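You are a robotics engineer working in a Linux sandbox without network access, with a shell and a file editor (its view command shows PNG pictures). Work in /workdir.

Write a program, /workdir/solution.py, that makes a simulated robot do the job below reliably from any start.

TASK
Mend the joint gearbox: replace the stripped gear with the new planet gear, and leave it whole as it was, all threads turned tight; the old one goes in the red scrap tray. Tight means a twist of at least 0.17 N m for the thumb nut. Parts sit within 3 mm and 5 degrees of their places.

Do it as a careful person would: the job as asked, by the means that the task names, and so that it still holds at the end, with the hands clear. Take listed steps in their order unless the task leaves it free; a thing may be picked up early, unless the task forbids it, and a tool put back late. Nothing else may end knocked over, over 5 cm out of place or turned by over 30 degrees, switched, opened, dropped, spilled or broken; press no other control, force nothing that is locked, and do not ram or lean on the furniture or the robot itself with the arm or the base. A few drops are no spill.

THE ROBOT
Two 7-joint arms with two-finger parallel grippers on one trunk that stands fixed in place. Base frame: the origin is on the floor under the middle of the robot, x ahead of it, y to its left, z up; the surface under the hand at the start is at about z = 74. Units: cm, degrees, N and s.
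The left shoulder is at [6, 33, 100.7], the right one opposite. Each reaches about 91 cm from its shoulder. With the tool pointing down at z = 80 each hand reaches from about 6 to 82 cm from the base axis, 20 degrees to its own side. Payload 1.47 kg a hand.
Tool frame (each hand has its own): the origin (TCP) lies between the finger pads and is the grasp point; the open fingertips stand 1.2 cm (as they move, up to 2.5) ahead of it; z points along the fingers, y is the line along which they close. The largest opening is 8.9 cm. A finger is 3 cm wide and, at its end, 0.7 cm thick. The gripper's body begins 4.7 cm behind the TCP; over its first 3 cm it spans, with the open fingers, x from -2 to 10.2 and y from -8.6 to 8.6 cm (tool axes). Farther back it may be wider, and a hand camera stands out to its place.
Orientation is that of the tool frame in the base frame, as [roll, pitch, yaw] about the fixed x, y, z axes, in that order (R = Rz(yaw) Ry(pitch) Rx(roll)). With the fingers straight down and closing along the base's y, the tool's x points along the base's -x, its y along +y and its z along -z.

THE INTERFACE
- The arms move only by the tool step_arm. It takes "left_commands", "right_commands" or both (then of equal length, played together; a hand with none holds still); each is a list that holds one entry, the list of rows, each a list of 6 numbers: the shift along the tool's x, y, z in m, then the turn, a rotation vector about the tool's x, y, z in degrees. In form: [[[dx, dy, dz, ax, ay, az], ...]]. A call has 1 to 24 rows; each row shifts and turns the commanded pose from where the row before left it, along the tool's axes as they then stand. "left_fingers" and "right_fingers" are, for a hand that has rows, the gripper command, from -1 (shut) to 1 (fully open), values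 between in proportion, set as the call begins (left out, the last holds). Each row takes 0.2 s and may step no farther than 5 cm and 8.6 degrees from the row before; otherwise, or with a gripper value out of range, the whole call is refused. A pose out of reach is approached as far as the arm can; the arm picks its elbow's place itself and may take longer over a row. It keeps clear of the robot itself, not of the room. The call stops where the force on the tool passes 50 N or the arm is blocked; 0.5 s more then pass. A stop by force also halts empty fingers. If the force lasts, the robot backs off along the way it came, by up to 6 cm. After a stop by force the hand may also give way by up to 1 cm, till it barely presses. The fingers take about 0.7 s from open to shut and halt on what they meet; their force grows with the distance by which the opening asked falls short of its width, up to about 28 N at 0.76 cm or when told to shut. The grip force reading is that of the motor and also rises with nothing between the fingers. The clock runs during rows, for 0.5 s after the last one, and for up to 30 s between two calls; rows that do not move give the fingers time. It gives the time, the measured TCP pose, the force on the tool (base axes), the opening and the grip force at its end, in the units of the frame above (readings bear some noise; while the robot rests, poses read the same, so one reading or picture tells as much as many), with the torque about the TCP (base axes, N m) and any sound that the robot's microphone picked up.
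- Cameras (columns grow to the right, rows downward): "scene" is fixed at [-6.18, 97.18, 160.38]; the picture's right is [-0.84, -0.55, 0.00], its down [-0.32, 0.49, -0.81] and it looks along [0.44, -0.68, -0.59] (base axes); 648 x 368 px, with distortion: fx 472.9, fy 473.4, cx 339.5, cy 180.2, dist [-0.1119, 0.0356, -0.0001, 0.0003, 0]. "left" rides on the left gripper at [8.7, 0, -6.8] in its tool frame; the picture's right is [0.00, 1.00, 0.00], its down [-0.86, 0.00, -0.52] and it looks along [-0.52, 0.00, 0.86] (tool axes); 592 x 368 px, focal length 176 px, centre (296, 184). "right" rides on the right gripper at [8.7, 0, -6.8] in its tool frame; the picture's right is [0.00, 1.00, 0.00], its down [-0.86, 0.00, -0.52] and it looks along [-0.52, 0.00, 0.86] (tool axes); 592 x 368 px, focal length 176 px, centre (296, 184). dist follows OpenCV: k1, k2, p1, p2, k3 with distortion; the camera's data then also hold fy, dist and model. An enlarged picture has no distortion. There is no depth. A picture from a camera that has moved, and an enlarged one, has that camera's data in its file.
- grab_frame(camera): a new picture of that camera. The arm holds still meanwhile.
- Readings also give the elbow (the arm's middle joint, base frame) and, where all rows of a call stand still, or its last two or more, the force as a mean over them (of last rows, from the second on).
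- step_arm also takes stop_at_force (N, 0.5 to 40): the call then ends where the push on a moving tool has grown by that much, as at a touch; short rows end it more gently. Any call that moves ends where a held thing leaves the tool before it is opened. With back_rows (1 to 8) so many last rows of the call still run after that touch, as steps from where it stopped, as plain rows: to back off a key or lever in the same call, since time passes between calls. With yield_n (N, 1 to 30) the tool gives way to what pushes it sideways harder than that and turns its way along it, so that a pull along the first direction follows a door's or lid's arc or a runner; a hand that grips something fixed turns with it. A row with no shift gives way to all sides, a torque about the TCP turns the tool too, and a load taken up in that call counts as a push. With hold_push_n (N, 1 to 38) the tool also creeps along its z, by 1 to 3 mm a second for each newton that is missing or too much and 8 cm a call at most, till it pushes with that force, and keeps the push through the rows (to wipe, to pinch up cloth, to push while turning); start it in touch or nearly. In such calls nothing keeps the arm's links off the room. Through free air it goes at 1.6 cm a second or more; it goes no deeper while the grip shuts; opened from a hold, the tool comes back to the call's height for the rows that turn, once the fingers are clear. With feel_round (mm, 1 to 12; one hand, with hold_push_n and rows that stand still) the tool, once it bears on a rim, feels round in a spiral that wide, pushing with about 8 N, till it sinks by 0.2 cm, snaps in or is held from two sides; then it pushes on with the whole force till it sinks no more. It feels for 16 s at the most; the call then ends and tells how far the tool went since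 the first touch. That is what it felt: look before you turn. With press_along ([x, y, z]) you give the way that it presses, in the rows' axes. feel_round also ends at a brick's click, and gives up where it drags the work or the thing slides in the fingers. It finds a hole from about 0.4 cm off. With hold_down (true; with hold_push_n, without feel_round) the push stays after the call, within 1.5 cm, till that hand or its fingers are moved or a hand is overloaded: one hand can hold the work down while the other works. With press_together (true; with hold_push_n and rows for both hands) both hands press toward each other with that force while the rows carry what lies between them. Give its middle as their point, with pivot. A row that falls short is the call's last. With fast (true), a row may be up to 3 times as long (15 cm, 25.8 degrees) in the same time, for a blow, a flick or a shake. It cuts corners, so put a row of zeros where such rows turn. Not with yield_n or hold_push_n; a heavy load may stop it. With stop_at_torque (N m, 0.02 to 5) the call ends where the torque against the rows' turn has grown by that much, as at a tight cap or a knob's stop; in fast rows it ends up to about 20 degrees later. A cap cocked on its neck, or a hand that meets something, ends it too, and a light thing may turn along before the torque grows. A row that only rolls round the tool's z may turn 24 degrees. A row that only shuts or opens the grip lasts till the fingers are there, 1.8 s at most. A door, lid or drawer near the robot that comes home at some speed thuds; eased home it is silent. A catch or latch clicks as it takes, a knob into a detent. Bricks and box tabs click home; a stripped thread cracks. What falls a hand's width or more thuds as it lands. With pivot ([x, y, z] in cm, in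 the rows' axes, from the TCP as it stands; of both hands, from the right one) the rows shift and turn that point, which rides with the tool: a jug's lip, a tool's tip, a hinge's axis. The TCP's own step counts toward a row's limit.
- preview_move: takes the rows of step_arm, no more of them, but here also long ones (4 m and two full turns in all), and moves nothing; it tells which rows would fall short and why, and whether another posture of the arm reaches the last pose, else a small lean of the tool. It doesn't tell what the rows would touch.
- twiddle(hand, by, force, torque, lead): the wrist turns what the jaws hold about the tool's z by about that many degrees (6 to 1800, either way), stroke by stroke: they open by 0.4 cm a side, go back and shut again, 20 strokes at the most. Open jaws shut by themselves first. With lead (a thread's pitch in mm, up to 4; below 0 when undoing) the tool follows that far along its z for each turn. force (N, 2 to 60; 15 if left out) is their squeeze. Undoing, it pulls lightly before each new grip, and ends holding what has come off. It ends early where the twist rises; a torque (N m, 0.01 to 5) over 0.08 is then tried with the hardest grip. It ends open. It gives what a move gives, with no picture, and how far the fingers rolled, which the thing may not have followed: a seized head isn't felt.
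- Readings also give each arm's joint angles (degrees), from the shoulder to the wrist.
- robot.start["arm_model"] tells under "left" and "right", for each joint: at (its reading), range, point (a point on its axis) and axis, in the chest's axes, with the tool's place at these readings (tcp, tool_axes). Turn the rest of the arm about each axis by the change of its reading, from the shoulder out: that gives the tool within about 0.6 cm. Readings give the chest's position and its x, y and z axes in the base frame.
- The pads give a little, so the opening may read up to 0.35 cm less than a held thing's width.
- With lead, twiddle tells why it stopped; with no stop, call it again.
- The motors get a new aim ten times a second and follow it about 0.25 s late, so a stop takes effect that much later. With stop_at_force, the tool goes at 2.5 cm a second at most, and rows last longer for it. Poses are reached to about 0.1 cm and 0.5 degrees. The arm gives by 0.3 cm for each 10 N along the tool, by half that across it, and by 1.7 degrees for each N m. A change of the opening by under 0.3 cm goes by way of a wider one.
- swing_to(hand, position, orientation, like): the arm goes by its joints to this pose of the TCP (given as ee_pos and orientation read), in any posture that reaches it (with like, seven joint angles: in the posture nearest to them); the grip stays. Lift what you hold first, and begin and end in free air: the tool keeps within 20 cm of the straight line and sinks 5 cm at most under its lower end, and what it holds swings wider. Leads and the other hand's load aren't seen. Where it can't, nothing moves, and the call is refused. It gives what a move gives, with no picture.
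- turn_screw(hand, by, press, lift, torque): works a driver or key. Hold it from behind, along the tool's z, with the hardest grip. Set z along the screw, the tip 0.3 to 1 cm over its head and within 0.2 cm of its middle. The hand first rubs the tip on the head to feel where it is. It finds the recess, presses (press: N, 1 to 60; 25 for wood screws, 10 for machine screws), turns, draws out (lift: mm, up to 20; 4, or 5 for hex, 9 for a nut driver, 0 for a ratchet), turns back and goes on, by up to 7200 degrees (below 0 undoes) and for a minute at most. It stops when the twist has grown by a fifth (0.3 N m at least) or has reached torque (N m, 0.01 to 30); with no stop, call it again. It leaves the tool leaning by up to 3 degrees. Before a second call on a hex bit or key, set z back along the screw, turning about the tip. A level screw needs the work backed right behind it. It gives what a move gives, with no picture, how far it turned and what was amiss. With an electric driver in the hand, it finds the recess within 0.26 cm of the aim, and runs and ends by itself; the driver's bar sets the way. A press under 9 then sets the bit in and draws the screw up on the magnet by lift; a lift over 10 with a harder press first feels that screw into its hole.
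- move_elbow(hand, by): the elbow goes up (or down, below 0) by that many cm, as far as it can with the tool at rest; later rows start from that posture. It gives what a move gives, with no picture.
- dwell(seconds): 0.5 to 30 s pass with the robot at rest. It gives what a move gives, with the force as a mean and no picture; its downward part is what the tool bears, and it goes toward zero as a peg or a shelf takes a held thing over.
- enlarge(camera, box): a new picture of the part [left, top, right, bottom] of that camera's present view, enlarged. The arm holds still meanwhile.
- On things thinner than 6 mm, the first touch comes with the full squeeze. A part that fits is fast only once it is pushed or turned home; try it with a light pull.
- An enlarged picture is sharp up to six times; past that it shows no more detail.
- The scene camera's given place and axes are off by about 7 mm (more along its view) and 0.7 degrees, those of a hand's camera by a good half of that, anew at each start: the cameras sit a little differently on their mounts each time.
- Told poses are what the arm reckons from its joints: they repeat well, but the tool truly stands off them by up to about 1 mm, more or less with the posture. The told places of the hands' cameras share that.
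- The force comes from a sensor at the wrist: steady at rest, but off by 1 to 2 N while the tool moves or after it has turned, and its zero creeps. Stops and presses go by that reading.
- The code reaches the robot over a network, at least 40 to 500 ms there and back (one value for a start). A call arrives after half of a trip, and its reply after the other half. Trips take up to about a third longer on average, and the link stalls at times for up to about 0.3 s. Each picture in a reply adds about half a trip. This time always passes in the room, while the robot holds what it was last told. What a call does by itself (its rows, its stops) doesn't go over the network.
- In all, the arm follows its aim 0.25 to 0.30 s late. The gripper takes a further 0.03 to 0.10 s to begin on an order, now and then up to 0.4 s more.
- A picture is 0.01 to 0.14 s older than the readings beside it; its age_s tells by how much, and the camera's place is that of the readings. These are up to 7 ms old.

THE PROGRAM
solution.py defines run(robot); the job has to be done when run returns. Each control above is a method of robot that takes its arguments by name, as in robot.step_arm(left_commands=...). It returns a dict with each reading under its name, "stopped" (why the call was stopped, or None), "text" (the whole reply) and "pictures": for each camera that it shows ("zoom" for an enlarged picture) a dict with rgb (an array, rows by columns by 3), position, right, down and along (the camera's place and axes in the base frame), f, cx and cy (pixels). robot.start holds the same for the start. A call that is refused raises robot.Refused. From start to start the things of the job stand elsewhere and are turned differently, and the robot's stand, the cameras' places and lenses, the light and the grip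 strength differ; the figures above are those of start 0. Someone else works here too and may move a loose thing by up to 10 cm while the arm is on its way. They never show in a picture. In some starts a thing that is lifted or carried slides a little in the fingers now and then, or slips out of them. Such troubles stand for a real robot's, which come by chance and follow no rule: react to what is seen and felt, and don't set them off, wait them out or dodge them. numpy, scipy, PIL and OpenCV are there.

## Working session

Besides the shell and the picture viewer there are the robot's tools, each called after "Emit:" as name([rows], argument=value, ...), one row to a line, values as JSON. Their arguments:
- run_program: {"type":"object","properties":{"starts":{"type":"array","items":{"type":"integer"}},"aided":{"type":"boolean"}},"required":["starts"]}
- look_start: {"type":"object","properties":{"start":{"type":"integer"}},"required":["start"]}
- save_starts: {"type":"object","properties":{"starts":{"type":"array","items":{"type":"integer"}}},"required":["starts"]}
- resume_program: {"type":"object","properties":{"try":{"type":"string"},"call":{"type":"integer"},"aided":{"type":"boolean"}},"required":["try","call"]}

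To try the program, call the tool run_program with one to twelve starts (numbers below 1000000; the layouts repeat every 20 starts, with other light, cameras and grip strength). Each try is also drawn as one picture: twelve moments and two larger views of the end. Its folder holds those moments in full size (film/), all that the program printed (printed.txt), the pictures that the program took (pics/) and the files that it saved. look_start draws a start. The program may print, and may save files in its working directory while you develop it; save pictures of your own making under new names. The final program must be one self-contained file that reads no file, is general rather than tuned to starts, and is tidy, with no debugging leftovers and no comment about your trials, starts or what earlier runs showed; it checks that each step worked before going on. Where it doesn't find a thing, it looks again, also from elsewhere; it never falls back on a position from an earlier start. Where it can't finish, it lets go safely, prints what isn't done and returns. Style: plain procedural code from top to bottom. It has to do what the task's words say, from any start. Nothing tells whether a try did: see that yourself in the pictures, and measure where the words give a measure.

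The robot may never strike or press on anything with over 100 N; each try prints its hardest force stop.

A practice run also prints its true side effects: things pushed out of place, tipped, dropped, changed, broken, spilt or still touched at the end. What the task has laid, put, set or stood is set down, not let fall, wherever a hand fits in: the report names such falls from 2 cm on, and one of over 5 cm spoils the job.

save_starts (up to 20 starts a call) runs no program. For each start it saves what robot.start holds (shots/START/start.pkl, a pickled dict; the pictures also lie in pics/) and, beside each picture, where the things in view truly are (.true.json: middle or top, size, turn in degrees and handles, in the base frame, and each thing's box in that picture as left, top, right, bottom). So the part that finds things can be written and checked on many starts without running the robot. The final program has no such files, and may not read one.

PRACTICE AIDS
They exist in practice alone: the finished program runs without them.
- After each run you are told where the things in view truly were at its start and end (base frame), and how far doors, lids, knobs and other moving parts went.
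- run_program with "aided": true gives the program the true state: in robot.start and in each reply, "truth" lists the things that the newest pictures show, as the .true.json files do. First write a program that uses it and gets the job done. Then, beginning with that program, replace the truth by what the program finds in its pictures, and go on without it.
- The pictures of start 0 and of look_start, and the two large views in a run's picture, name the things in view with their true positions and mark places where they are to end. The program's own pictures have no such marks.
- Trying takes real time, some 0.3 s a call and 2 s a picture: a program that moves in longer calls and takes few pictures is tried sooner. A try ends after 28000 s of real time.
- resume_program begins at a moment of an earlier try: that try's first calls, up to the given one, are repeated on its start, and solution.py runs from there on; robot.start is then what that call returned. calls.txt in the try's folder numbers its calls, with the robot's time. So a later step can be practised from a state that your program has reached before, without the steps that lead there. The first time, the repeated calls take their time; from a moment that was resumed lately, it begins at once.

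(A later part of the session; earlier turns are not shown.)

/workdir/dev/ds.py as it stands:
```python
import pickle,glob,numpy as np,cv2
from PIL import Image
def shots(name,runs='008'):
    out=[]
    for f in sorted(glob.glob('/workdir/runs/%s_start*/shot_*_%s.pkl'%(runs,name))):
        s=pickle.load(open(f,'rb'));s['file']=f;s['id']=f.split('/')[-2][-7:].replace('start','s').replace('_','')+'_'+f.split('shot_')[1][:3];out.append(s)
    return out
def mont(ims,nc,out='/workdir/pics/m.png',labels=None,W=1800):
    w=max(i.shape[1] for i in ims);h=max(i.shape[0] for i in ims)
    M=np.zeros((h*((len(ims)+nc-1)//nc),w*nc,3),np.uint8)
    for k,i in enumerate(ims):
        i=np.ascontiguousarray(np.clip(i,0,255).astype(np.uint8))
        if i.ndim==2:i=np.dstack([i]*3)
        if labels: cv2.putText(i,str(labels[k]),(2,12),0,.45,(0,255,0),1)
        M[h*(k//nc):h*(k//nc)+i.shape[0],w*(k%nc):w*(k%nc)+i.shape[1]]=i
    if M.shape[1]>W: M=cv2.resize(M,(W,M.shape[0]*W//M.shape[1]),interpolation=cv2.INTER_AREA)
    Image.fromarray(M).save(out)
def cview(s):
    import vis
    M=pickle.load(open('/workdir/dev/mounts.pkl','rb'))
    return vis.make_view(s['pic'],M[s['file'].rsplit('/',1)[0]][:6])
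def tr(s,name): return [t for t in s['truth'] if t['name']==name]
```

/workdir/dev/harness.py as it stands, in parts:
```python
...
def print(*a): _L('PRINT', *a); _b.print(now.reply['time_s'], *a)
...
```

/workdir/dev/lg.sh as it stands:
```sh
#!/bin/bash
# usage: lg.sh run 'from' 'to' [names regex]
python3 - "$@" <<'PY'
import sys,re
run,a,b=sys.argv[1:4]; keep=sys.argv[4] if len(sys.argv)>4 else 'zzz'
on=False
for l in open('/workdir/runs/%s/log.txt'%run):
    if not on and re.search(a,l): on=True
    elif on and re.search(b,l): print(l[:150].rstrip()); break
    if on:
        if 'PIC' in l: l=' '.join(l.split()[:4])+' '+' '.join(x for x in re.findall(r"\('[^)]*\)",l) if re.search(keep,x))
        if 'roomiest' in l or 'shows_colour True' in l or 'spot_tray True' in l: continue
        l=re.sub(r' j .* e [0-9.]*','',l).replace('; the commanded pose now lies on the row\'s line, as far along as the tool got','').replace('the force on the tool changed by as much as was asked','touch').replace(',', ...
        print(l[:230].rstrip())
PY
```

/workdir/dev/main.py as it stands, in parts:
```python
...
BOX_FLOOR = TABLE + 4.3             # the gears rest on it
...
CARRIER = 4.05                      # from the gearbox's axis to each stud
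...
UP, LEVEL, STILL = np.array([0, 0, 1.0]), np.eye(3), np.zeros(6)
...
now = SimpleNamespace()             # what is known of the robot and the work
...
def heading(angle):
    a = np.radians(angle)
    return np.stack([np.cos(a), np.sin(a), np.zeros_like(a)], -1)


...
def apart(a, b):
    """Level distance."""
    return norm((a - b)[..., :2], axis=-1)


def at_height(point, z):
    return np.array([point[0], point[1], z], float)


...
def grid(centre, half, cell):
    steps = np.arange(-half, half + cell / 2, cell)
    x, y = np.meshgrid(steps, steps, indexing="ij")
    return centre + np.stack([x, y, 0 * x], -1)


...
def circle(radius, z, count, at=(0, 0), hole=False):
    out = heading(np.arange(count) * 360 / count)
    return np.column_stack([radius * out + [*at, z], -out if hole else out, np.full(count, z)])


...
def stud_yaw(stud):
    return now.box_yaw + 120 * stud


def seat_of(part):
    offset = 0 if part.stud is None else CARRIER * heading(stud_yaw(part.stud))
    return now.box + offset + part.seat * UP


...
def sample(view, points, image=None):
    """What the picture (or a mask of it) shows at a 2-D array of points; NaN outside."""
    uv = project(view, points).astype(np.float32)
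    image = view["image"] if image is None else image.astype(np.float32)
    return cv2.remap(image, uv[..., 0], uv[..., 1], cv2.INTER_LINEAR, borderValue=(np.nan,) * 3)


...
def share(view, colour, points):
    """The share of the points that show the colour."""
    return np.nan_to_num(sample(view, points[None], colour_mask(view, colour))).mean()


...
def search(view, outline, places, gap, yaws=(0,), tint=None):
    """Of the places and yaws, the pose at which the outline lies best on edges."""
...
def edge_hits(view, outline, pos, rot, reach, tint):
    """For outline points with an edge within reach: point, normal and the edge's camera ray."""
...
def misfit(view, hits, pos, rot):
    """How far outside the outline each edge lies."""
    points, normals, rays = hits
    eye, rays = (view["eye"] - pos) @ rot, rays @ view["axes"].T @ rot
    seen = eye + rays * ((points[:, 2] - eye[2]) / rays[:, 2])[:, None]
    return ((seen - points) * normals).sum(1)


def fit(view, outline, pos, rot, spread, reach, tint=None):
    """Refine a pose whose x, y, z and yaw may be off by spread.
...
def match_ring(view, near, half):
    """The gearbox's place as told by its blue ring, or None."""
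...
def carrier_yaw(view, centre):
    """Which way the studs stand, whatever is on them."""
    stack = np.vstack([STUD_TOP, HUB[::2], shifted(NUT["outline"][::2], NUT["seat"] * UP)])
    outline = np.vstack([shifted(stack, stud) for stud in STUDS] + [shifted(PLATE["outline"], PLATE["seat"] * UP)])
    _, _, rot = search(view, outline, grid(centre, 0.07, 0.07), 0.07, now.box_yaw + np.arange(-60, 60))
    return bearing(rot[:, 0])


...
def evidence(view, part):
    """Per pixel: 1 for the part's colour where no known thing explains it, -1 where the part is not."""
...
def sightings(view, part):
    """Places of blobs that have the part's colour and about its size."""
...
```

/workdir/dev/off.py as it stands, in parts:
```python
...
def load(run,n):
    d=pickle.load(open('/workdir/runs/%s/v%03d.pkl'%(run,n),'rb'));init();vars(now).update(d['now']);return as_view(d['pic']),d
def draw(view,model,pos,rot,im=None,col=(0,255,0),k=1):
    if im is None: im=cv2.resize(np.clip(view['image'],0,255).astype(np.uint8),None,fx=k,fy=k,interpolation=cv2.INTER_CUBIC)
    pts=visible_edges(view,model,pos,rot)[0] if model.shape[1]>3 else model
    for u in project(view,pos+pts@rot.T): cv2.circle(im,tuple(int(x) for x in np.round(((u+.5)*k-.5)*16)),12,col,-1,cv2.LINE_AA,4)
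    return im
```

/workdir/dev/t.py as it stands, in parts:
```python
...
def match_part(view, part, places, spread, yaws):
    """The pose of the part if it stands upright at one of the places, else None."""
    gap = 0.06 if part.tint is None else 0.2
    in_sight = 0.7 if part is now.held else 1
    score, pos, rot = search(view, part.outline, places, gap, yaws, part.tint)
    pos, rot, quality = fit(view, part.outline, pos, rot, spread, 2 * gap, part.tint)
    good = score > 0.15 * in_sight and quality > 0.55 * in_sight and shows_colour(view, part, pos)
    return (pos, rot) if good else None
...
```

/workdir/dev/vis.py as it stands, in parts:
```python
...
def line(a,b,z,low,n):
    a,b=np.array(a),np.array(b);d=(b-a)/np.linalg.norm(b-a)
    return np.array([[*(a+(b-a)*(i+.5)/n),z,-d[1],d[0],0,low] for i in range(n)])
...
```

```bash
cd /workdir/dev && cat > t3.py <<'EOF'
from off import *
import re
ims=[];L=[]
for run in sorted(glob.glob('/workdir/runs/010_*')):
    r=run.split('/')[-1];out=[]
    txt=open(run+'/log.txt').read()
    for m in re.finditer(r'> over_seat ([a-z ]+) t .*?PIC (\d+)',txt,re.S):
        view,d=load(r,int(m[2]));p=[p for p in now.parts if p.name==m[1]][0];seat=seat_of(p)
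        gap=0.06 if p.tint is None else .2
        sc,q,rot=search(view,p.outline,seat+np.outer(np.arange(-.2,2,.05),UP),gap,[now.box_yaw],p.tint)
        q,rot,qual=fit(view,p.outline,q,rot,(1,1,0,1),2*gap,p.tint)
        face=q+p.outline[0,2]*UP;ray=face-view['eye']
        z=q[2]+ray[2]*((seat-face)[:2]@ray[:2])/(ray[:2]@ray[:2])
        out.append('%s %.2f/%.2f'%(p.name[:2],z-seat[2],qual))
        if p.period==24 and r[9:] in('39','34','6','33'): ims.append(draw(view,p.outline,q,rot,k=2)[200:560,400:800]);L.append(r+m[2])
    for m in re.finditer(r'PIC (\d+)',txt):
        view,d=load(r,int(m[1]))
        if d['stack']==['get_ready','locate_box']:
            c=at_height(match_ring(view,now.box,2.4),BOX_FLOOR);y=carrier_yaw(view,c)
            out.append(str(np.array([share(view, "brown", c + CARRIER * heading(y+120*k) + circle(1.6, 1.2, 36)[:, :3]) for k in range(3)])))
            if r[9:]=='39': ims.append(view['image'][:360,100:500]);L.append(m[1])
        if int(m[1])>40:break
    print(r,*out)
mont(ims,5,labels=L)
EOF
python3 t3.py
```

```text
010_start0 fi 0.07/0.91 se 0.02/0.87 th 0.07/0.97 ke -0.00/0.74 st 0.09/0.74 ne -0.10/0.86 ke -0.01/0.76 fi 0.02/0.93 se 0.04/0.99 th 0.02/0.98 [0.03 0.44 0.02]
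010_start11 fi -0.00/0.92 se 0.08/0.95 th 0.08/0.94 ke 0.08/0.87 st 0.07/0.71 ne -0.09/0.85 ke -0.05/0.81 fi 0.16/0.89 se 0.07/0.87 th 0.05/0.95 [0.03 0.41 0.03]
010_start12 fi -0.04/0.92 se 0.01/0.93 th 0.03/0.90 ke 0.03/0.87 st -0.17/0.69 ne 0.03/0.85 ke 0.14/0.87 fi 0.08/0.94 se 0.09/0.89 th -0.01/0.91 [0.   0.4  0.03]
010_start15 fi 0.08/0.86 se 0.02/0.85 th 0.04/0.98 ke 0.03/0.74 st -0.07/0.71 ne -0.07/0.77 ke -0.01/0.73 fi 0.31/0.82 se 0.20/0.94 th 0.12/0.98 [0.06 0.63 0.04]
010_start16 fi 0.06/0.94 se -0.04/0.92 th -0.06/0.97 ke -0.04/0.77 st 0.06/0.74 ne -0.00/0.86 ke 0.14/0.75 fi 0.03/0.98 se 0.03/0.94 th 0.09/0.93 [0.   0.46 0.02]
010_start2 fi -0.00/0.90 se 0.01/0.89 th 0.00/0.95 ke -0.04/0.73 st -0.02/0.77 ne -0.12/0.83 ke 0.08/0.85 fi 0.04/0.99 se 0.07/0.98 th 0.07/0.99 [0.   0.42 0.02]
010_start24 fi -0.00/0.94 se 0.05/0.95 th 0.06/0.94 ke 0.05/0.82 st -0.02/0.80 ne 0.03/0.79 ke 0.09/0.85 fi 0.05/1.00 se 0.05/1.00 th 0.09/0.97 [0.01 0.41 0.03]
010_start29 fi -0.03/0.93 se 0.00/0.90 th 0.18/0.95 ke 0.05/0.81 st -0.18/0.86 ne -0.13/0.84 ke 0.15/0.77 fi 0.09/0.94 se 0.02/0.98 th 0.08/0.97 [0.   0.42 0.03]
010_start33 fi 0.05/0.94 se -0.02/0.98 th 0.06/0.97 ke 0.08/0.94 st -0.16/0.83 ne -0.09/0.79 ne 0.04/0.88 ne -0.01/0.90 ke 0.07/0.89 fi 0.11/0.94 se 0.03/0.97 th 0.00/0.97 [0.04 0.36 0.03]
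010_start34 fi 0.02/0.93 se 0.06/0.83 th 0.04/0.93 th 0.80/0.90 ke 0.01/0.84 st 0.10/0.71 ne -0.02/0.76 ke 0.04/0.82 fi 0.21/0.87 se 0.11/0.89 th 0.04/0.98 [0.05 0.36 0.09]
010_start39 fi 0.00/0.93 se 0.06/0.95 th 0.10/0.93 ke -0.09/0.72 st 0.02/0.70 ne 0.00/0.76 ke -0.02/0.77 fi 0.12/0.98 se 0.60/0.32 [0.04 0.41 0.07] [0.06 0.4  0.01]
010_start6 fi 0.05/0.93 se 0.06/0.95 th 0.04/0.92 ke 0.04/0.85 st -0.04/0.69 ne -0.06/0.79 ne -0.02/0.84 ne -0.05/0.80 ke 0.21/0.93 fi 0.08/0.99 se 0.14/0.98 se 0.17/0.89 th 0.07/0.93 [0.04 0.36 0.02]
```

View /workdir/pics/m.png

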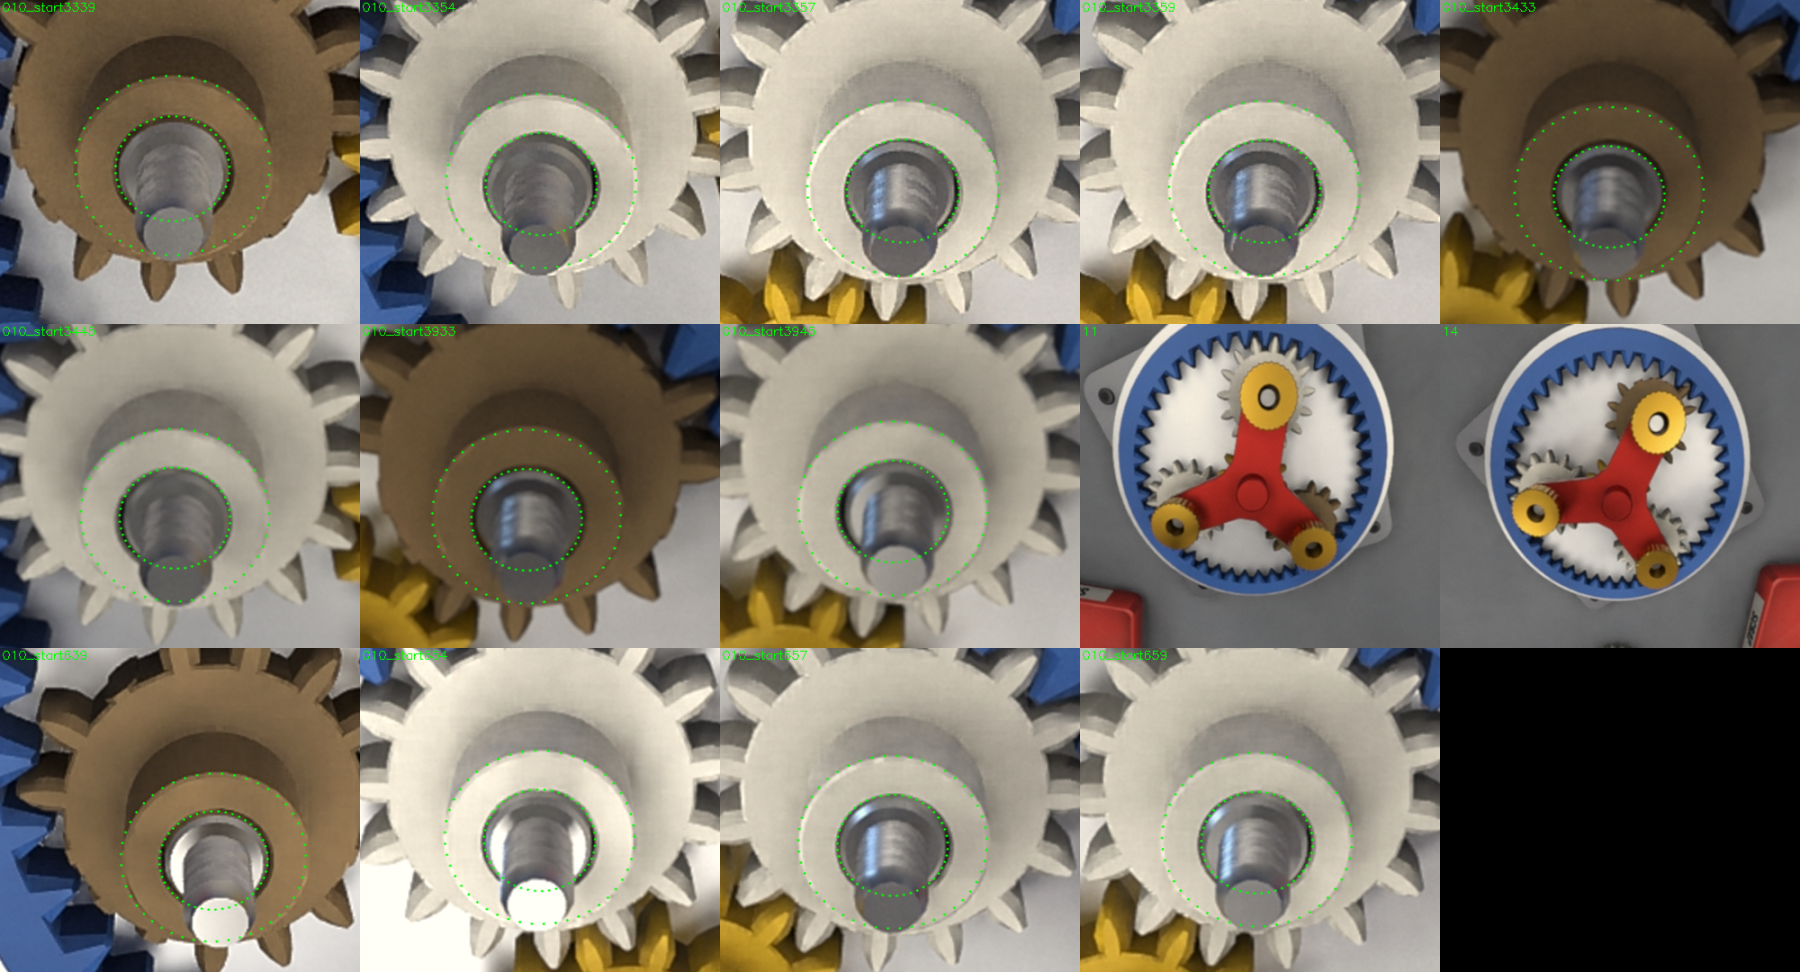

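```bash
cd /workdir/dev && ./lg.sh 010_start39 'PIC 3 ' 'PIC 15' joint | cut -c1-200 | grep -v "^ M"; cat > t3.py <<'EOF'
from off import *
import re
for run in sorted(glob.glob('/workdir/runs/010_*')):
    r=run.split('/')[-1];out=[]
    txt=open(run+'/log.txt').read()
    for m in re.finditer(r'> (stands_near) (new gear|first thumb nut) .*?PIC (\d+)',txt,re.S):
        view,d=load(r,int(m[3]));p=[p for p in now.parts if p.name==m[2]][0]
        pl=np.array([float(x) for x in re.search(r'\[(.*?)\]',m[0])[1].split()]);pl[2]=74
        q,rot=match_part(view,p,grid(pl,1.8,.07),(1,1,0,0),[0])
        h=edge_hits(view,p.outline,q,rot,0.12,None);e=misfit(view,h,q,rot);hole=norm(h[0][:,:2],axis=1)<.8
        out.append((p.name[:3],np.percentile(-e[hole],[25,50,75]),np.percentile(e[~hole],[25,50,75])))
    print(r,*[x for o in out[:2] for x in o])
EOF
python3 t3.py
```

```text
PIC 3 call 11 (joint [42.8 -13.3 78.2] -86.0 0)
 search (0.5725084[ 42.2 -13.2 79. ]R(y0.0 t0.0))
 fit ([ 42.12 -13.17 78.94]R(y0.0 t0.0)0.85)
PIC 4 call 13 (joint [42.8 -13.3 78.2] -86.0 0)
 search (0.69510496[ 41.92 -13.37 79. ]R(y0.0 t0.0))
 fit ([ 42.04 -13.35 78.97]R(y0.0 t0.0)1.00)
PIC 5 call 15 (joint [42.8 -13.3 78.2] -86.0 0)
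 search (0.519513[ 42.12 -13.37 79. ]R(y0.0 t0.0))
 fit ([ 42.09 -13.3  79.01]R(y0.0 t0.0)0.85)
PIC 6 call 17 (joint [42.8 -13.3 78.2] -86.0 0)
 search (0.43778887[ 42.92 -12.57 79. ]R(y0.0 t0.0))
 fit ([ 42.82 -12.63 78.99]R(y0.0 t0.0)0.76)
PIC 7 call 19 (joint [42.8 -13.3 78.2] -86.0 0)
 search (0.47830608[ 43.12 -12.77 79. ]R(y0.0 t0.0))
 fit ([ 43.27 -12.85 78.99]R(y0.0 t0.0)0.79)
PIC 8 call 21 (joint [42.8 -13.3 78.2] -86.0 0)
 search (0.505142[ 43.52 -13.37 79. ]R(y0.0 t0.0))
 fit ([ 43.51 -13.34 78.94]R(y0.0 t0.0)0.78)
PIC 9 call 23 (joint [42.8 -13.3 78.2] -86.0 0)
 search (0.58399546[ 43.52 -13.37 79. ]R(y0.0 t0.0))
 fit ([ 43.56 -13.35 78.94]R(y0.0 t0.0)0.85)
PIC 10 call 25 (joint [42.8 -13.3 78.2] -86.0 0)
 search (0.565965[ 42.92 -13.97 79. ]R(y0.0 t0.0))
 fit ([ 42.83 -14.03 78.99]R(y0.0 t0.0)0.86)
 calibrate None {right: array([ 0.15 0.12 0.91 -0.3  0.19 -0.07])}
PIC 11 call 27 (joint [42.8 -13.3 78.2] -86.0 0)
 search (0.60411733[ 42.81 -13.34 78.3 ]R(y0.0 t0.0))
 fit ([ 42.8 -13.32 78.3 ]R(y0.0 t0.0)0.85)
 search (0.30368122[ 42.8 -13.32 78.3 ]R(y3.0 t0.0))
 fit ([ 42.8 -13.3 78.3]R(y3.5 t0.0)0.98)
 locate_box view [ 42.8 -13.3 78.3] 3.48
PRINT Trying to find the gearbox: the stripped gear cannot be told from the others.
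> let_go t 44.4 call 27
 let_go None
> get_ready t 46.4 call 28
>> switch_to right t 46.4 call 28
PIC 12 call 33 (joint [42.8 -13.3 78.2] -86.0 0)
 switch_to None
PIC 13 call 36 (joint [42.8 -13.3 78.2] -86.0 0)
 survey None [ 42.8 -13.3 78.3] 3.48
PIC 14 call 38 (joint [42.8 -13.3 78.2] -86.0 0)
 search (0.655983[ 43. -13.3 78.3]R(y0.0 t0.0))
 fit ([ 42.83 -13.35 78.3 ]R(y0.0 t0.0)0.93)
 search (0.3140004[ 42.83 -13.35 78.3 ]R(y3.5 t0.0))
 fit ([ 42.84 -13.36 78.3 ]R(y3.5 t0.0)0.93)
 locate_box view [ 42.84 -13.36 78.3 ] 3.49
 get_ready None
> let_go t 63.9 call 38
 let_go None
> take_off first thumb nut t 66.0 call 39
  PIC 15 call 42 ('joint', [42.8, -13.3, 78.2], -86.0, 0) ('plane', [46.9, -13.1, 79.6], 4.0, 0) ('plane', [58.7, -22.4, 75.3], 160.0, 0) ('plane', [4
010_start0 fir [-0.01 -0.   -0.  ] [-0.03 -0.02 -0.  ] new [-0.   -0.    0.01] [-0.01 -0.    0.01]
010_start11 fir [0.   0.01 0.01] [-0.03 -0.02 -0.01] new [-0.01 -0.    0.01] [-0.    0.    0.01]
010_start12 fir [0.   0.   0.01] [-0.03 -0.02 -0.01] new [-0.    0.    0.01] [-0.01  0.    0.01]
010_start15 fir [-0. -0.  0.] [-0.02 -0.01  0.  ] new [-0.01 -0.01 -0.  ] [0.   0.01 0.01]
010_start16 fir [-0.01  0.    0.01] [-0.03 -0.02 -0.01] new [-0.01 -0.    0.  ] [-0.02 -0.01  0.  ]
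010_start2 fir [-0.02 -0.02 -0.01] [-0.03 -0.01  0.  ] new [-0.01 -0.    0.  ] [-0.01  0.    0.01]
010_start24 fir [-0.01 -0.    0.  ] [-0.03 -0.02 -0.01] new [-0.01 -0.   -0.  ] [-0.01 -0.    0.01]
010_start29 fir [0.   0.   0.01] [-0.04 -0.02 -0.01] new [-0.  0.  0.] [-0.01 -0.    0.  ]
010_start33 fir [-0.01 -0.    0.01] [-0.03 -0.02 -0.  ] new [-0.    0.    0.01] [-0.02 -0.01  0.  ]
010_start34 fir [-0.02 -0.01  0.  ] [-0.02 -0.01  0.01] new [-0.01 -0.   -0.  ] [-0.    0.    0.01]
010_start39 fir [-0.01 -0.01 -0.  ] [-0.03 -0.02 -0.01] new [-0. -0.  0.] [-0.02 -0.    0.01]
010_start6 fir [-0.  0.  0.] [-0.03 -0.02 -0.01] new [-0.    0.    0.01] [-0.01 -0.    0.01]
```

```bash
cd /workdir/dev && cat > t3.py <<'EOF'
from off import *
import re
ims=[];L=[]
for run in sorted(glob.glob('/workdir/runs/010_*')):
    r=run.split('/')[-1]
    txt=open(run+'/log.txt').read()
    m=re.search(r'< fetch None.*?PIC (\d+)',txt[txt.index('> put_on new'):],re.S)
    view,d=load(r,int(m[1]))
    e=evidence(view,now.new);im=view['image'].copy();im[e>0]=im[e>0]*[.3,1,.3]
    ims.append(im[:,110:480]);L.append(r);print(r,[s-now.box for s in sightings(view,now.new)])
mont(ims,4,labels=L)
EOF
python3 t3.py
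```

```text
010_start0 [array([ 1.8 , -4.06,  2.  ]), array([ 1.75, -6.59,  2.  ])]
010_start11 [array([ 1.56, -4.01,  2.  ])]
010_start12 []
010_start15 [array([-3.24,  0.39,  2.  ]), array([ 1.93, -3.79,  2.  ]), array([ 1.58, -5.82,  2.  ])]
010_start16 []
010_start2 [array([1.37, 2.53, 2.  ]), array([6.39, 0.94, 2.  ])]
010_start24 []
010_start29 []
010_start33 [array([-0.99,  3.55,  2.  ]), array([-3.01,  0.75,  2.  ]), array([ 4.31, -1.31,  2.  ])]
010_start34 []
010_start39 [array([1.15, 3.94, 2.  ])]
010_start6 [array([ -3.75, -12.84,  -3.3 ])]
```

View /workdir/pics/m.png

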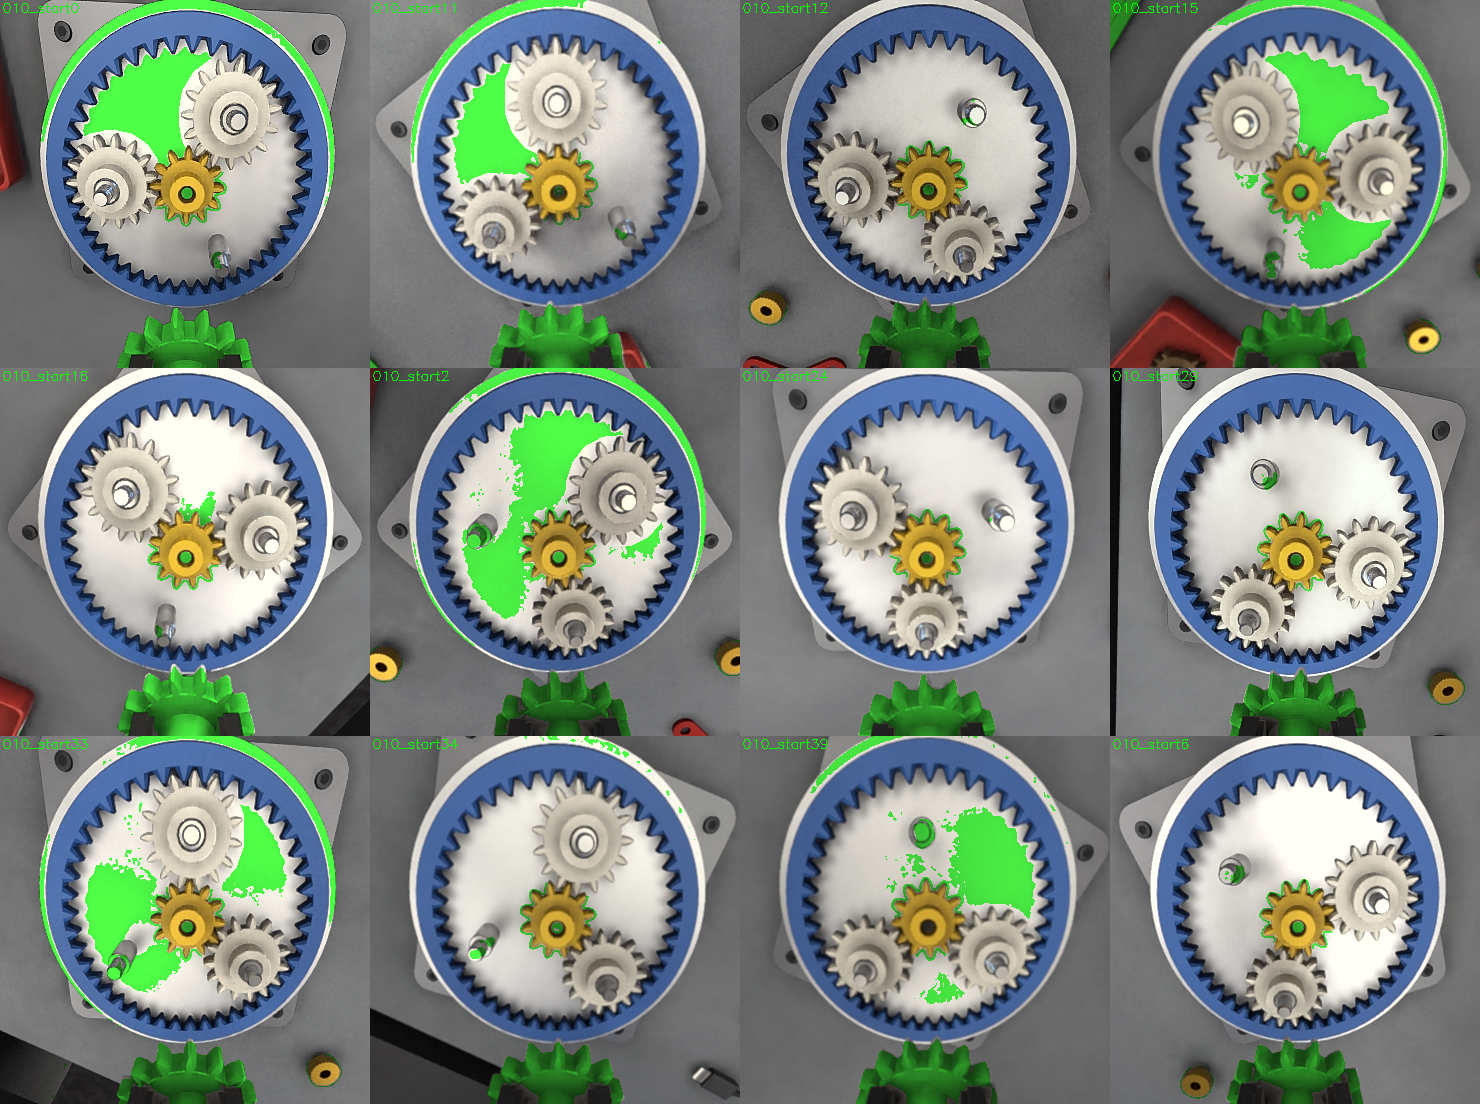

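```bash
cd /workdir/dev && cat > t3.py <<'EOF'
from off import *
import re
ims=[];L=[]
for run in sorted(glob.glob('/workdir/runs/010_*')):
    r=run.split('/')[-1]
    txt=open(run+'/log.txt').read();t=txt[txt.index('> put_on new'):]
    P=np.full((250,400,3),255,np.uint8)
    def pl(view,pts,col):
        hsv=cv2.cvtColor(cv2.GaussianBlur(view["image"], (0, 0), 1.0) / 255, cv2.COLOR_RGB2HSV)
        for h,s,v in sample(view,pts[None],hsv)[0]:
            if np.isfinite(s): cv2.circle(P,(int(v*360),249-int(s*1000)),1,col if 20<h<80 else (150,150,150),-1)
    view,d=load(r,int(re.search(r'< fetch None.*?PIC (\d+)',t,re.S)[1]))
    g=grid(now.box,5.5,.25).reshape(-1,3);pls=[now.box+CARRIER*heading(stud_yaw(k)) for k in (0,2)]
    pl(view,g[(apart(g,now.box)<5.3)&(apart(g,now.box)>2.8)&(apart(g,pls[0])>3.3)&(apart(g,pls[1])>3.3)&(apart(g,seat_of(now.new))>1.5)],(0,0,255))
    pl(view,g[(apart(g,pls[0])<2.)|(apart(g,pls[1])<2.)]+UP,(255,0,0))
    m=re.search(r'PIC (\d+)[^\n]*\n[^\n]*search[^\n]*\n[^\n]*fit \(\[(.*?)\]',t[t.index('> stands_near'):],re.S)
    view,d=load(r,int(m[1]));c=np.array([float(x) for x in m[2].split()]);g=grid(c,2,.25).reshape(-1,3)
    pl(view,g[apart(g,c)<1.9]+UP,(0,160,0))
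    for s in (.05,.1,.15,.2): cv2.line(P,(0,249-int(s*1000)),(400,249-int(s*1000)),(0,0,0))
    ims.append(P);L.append(r)
mont(ims,4,labels=L)
EOF
python3 t3.py
```

```text
(no output)
```

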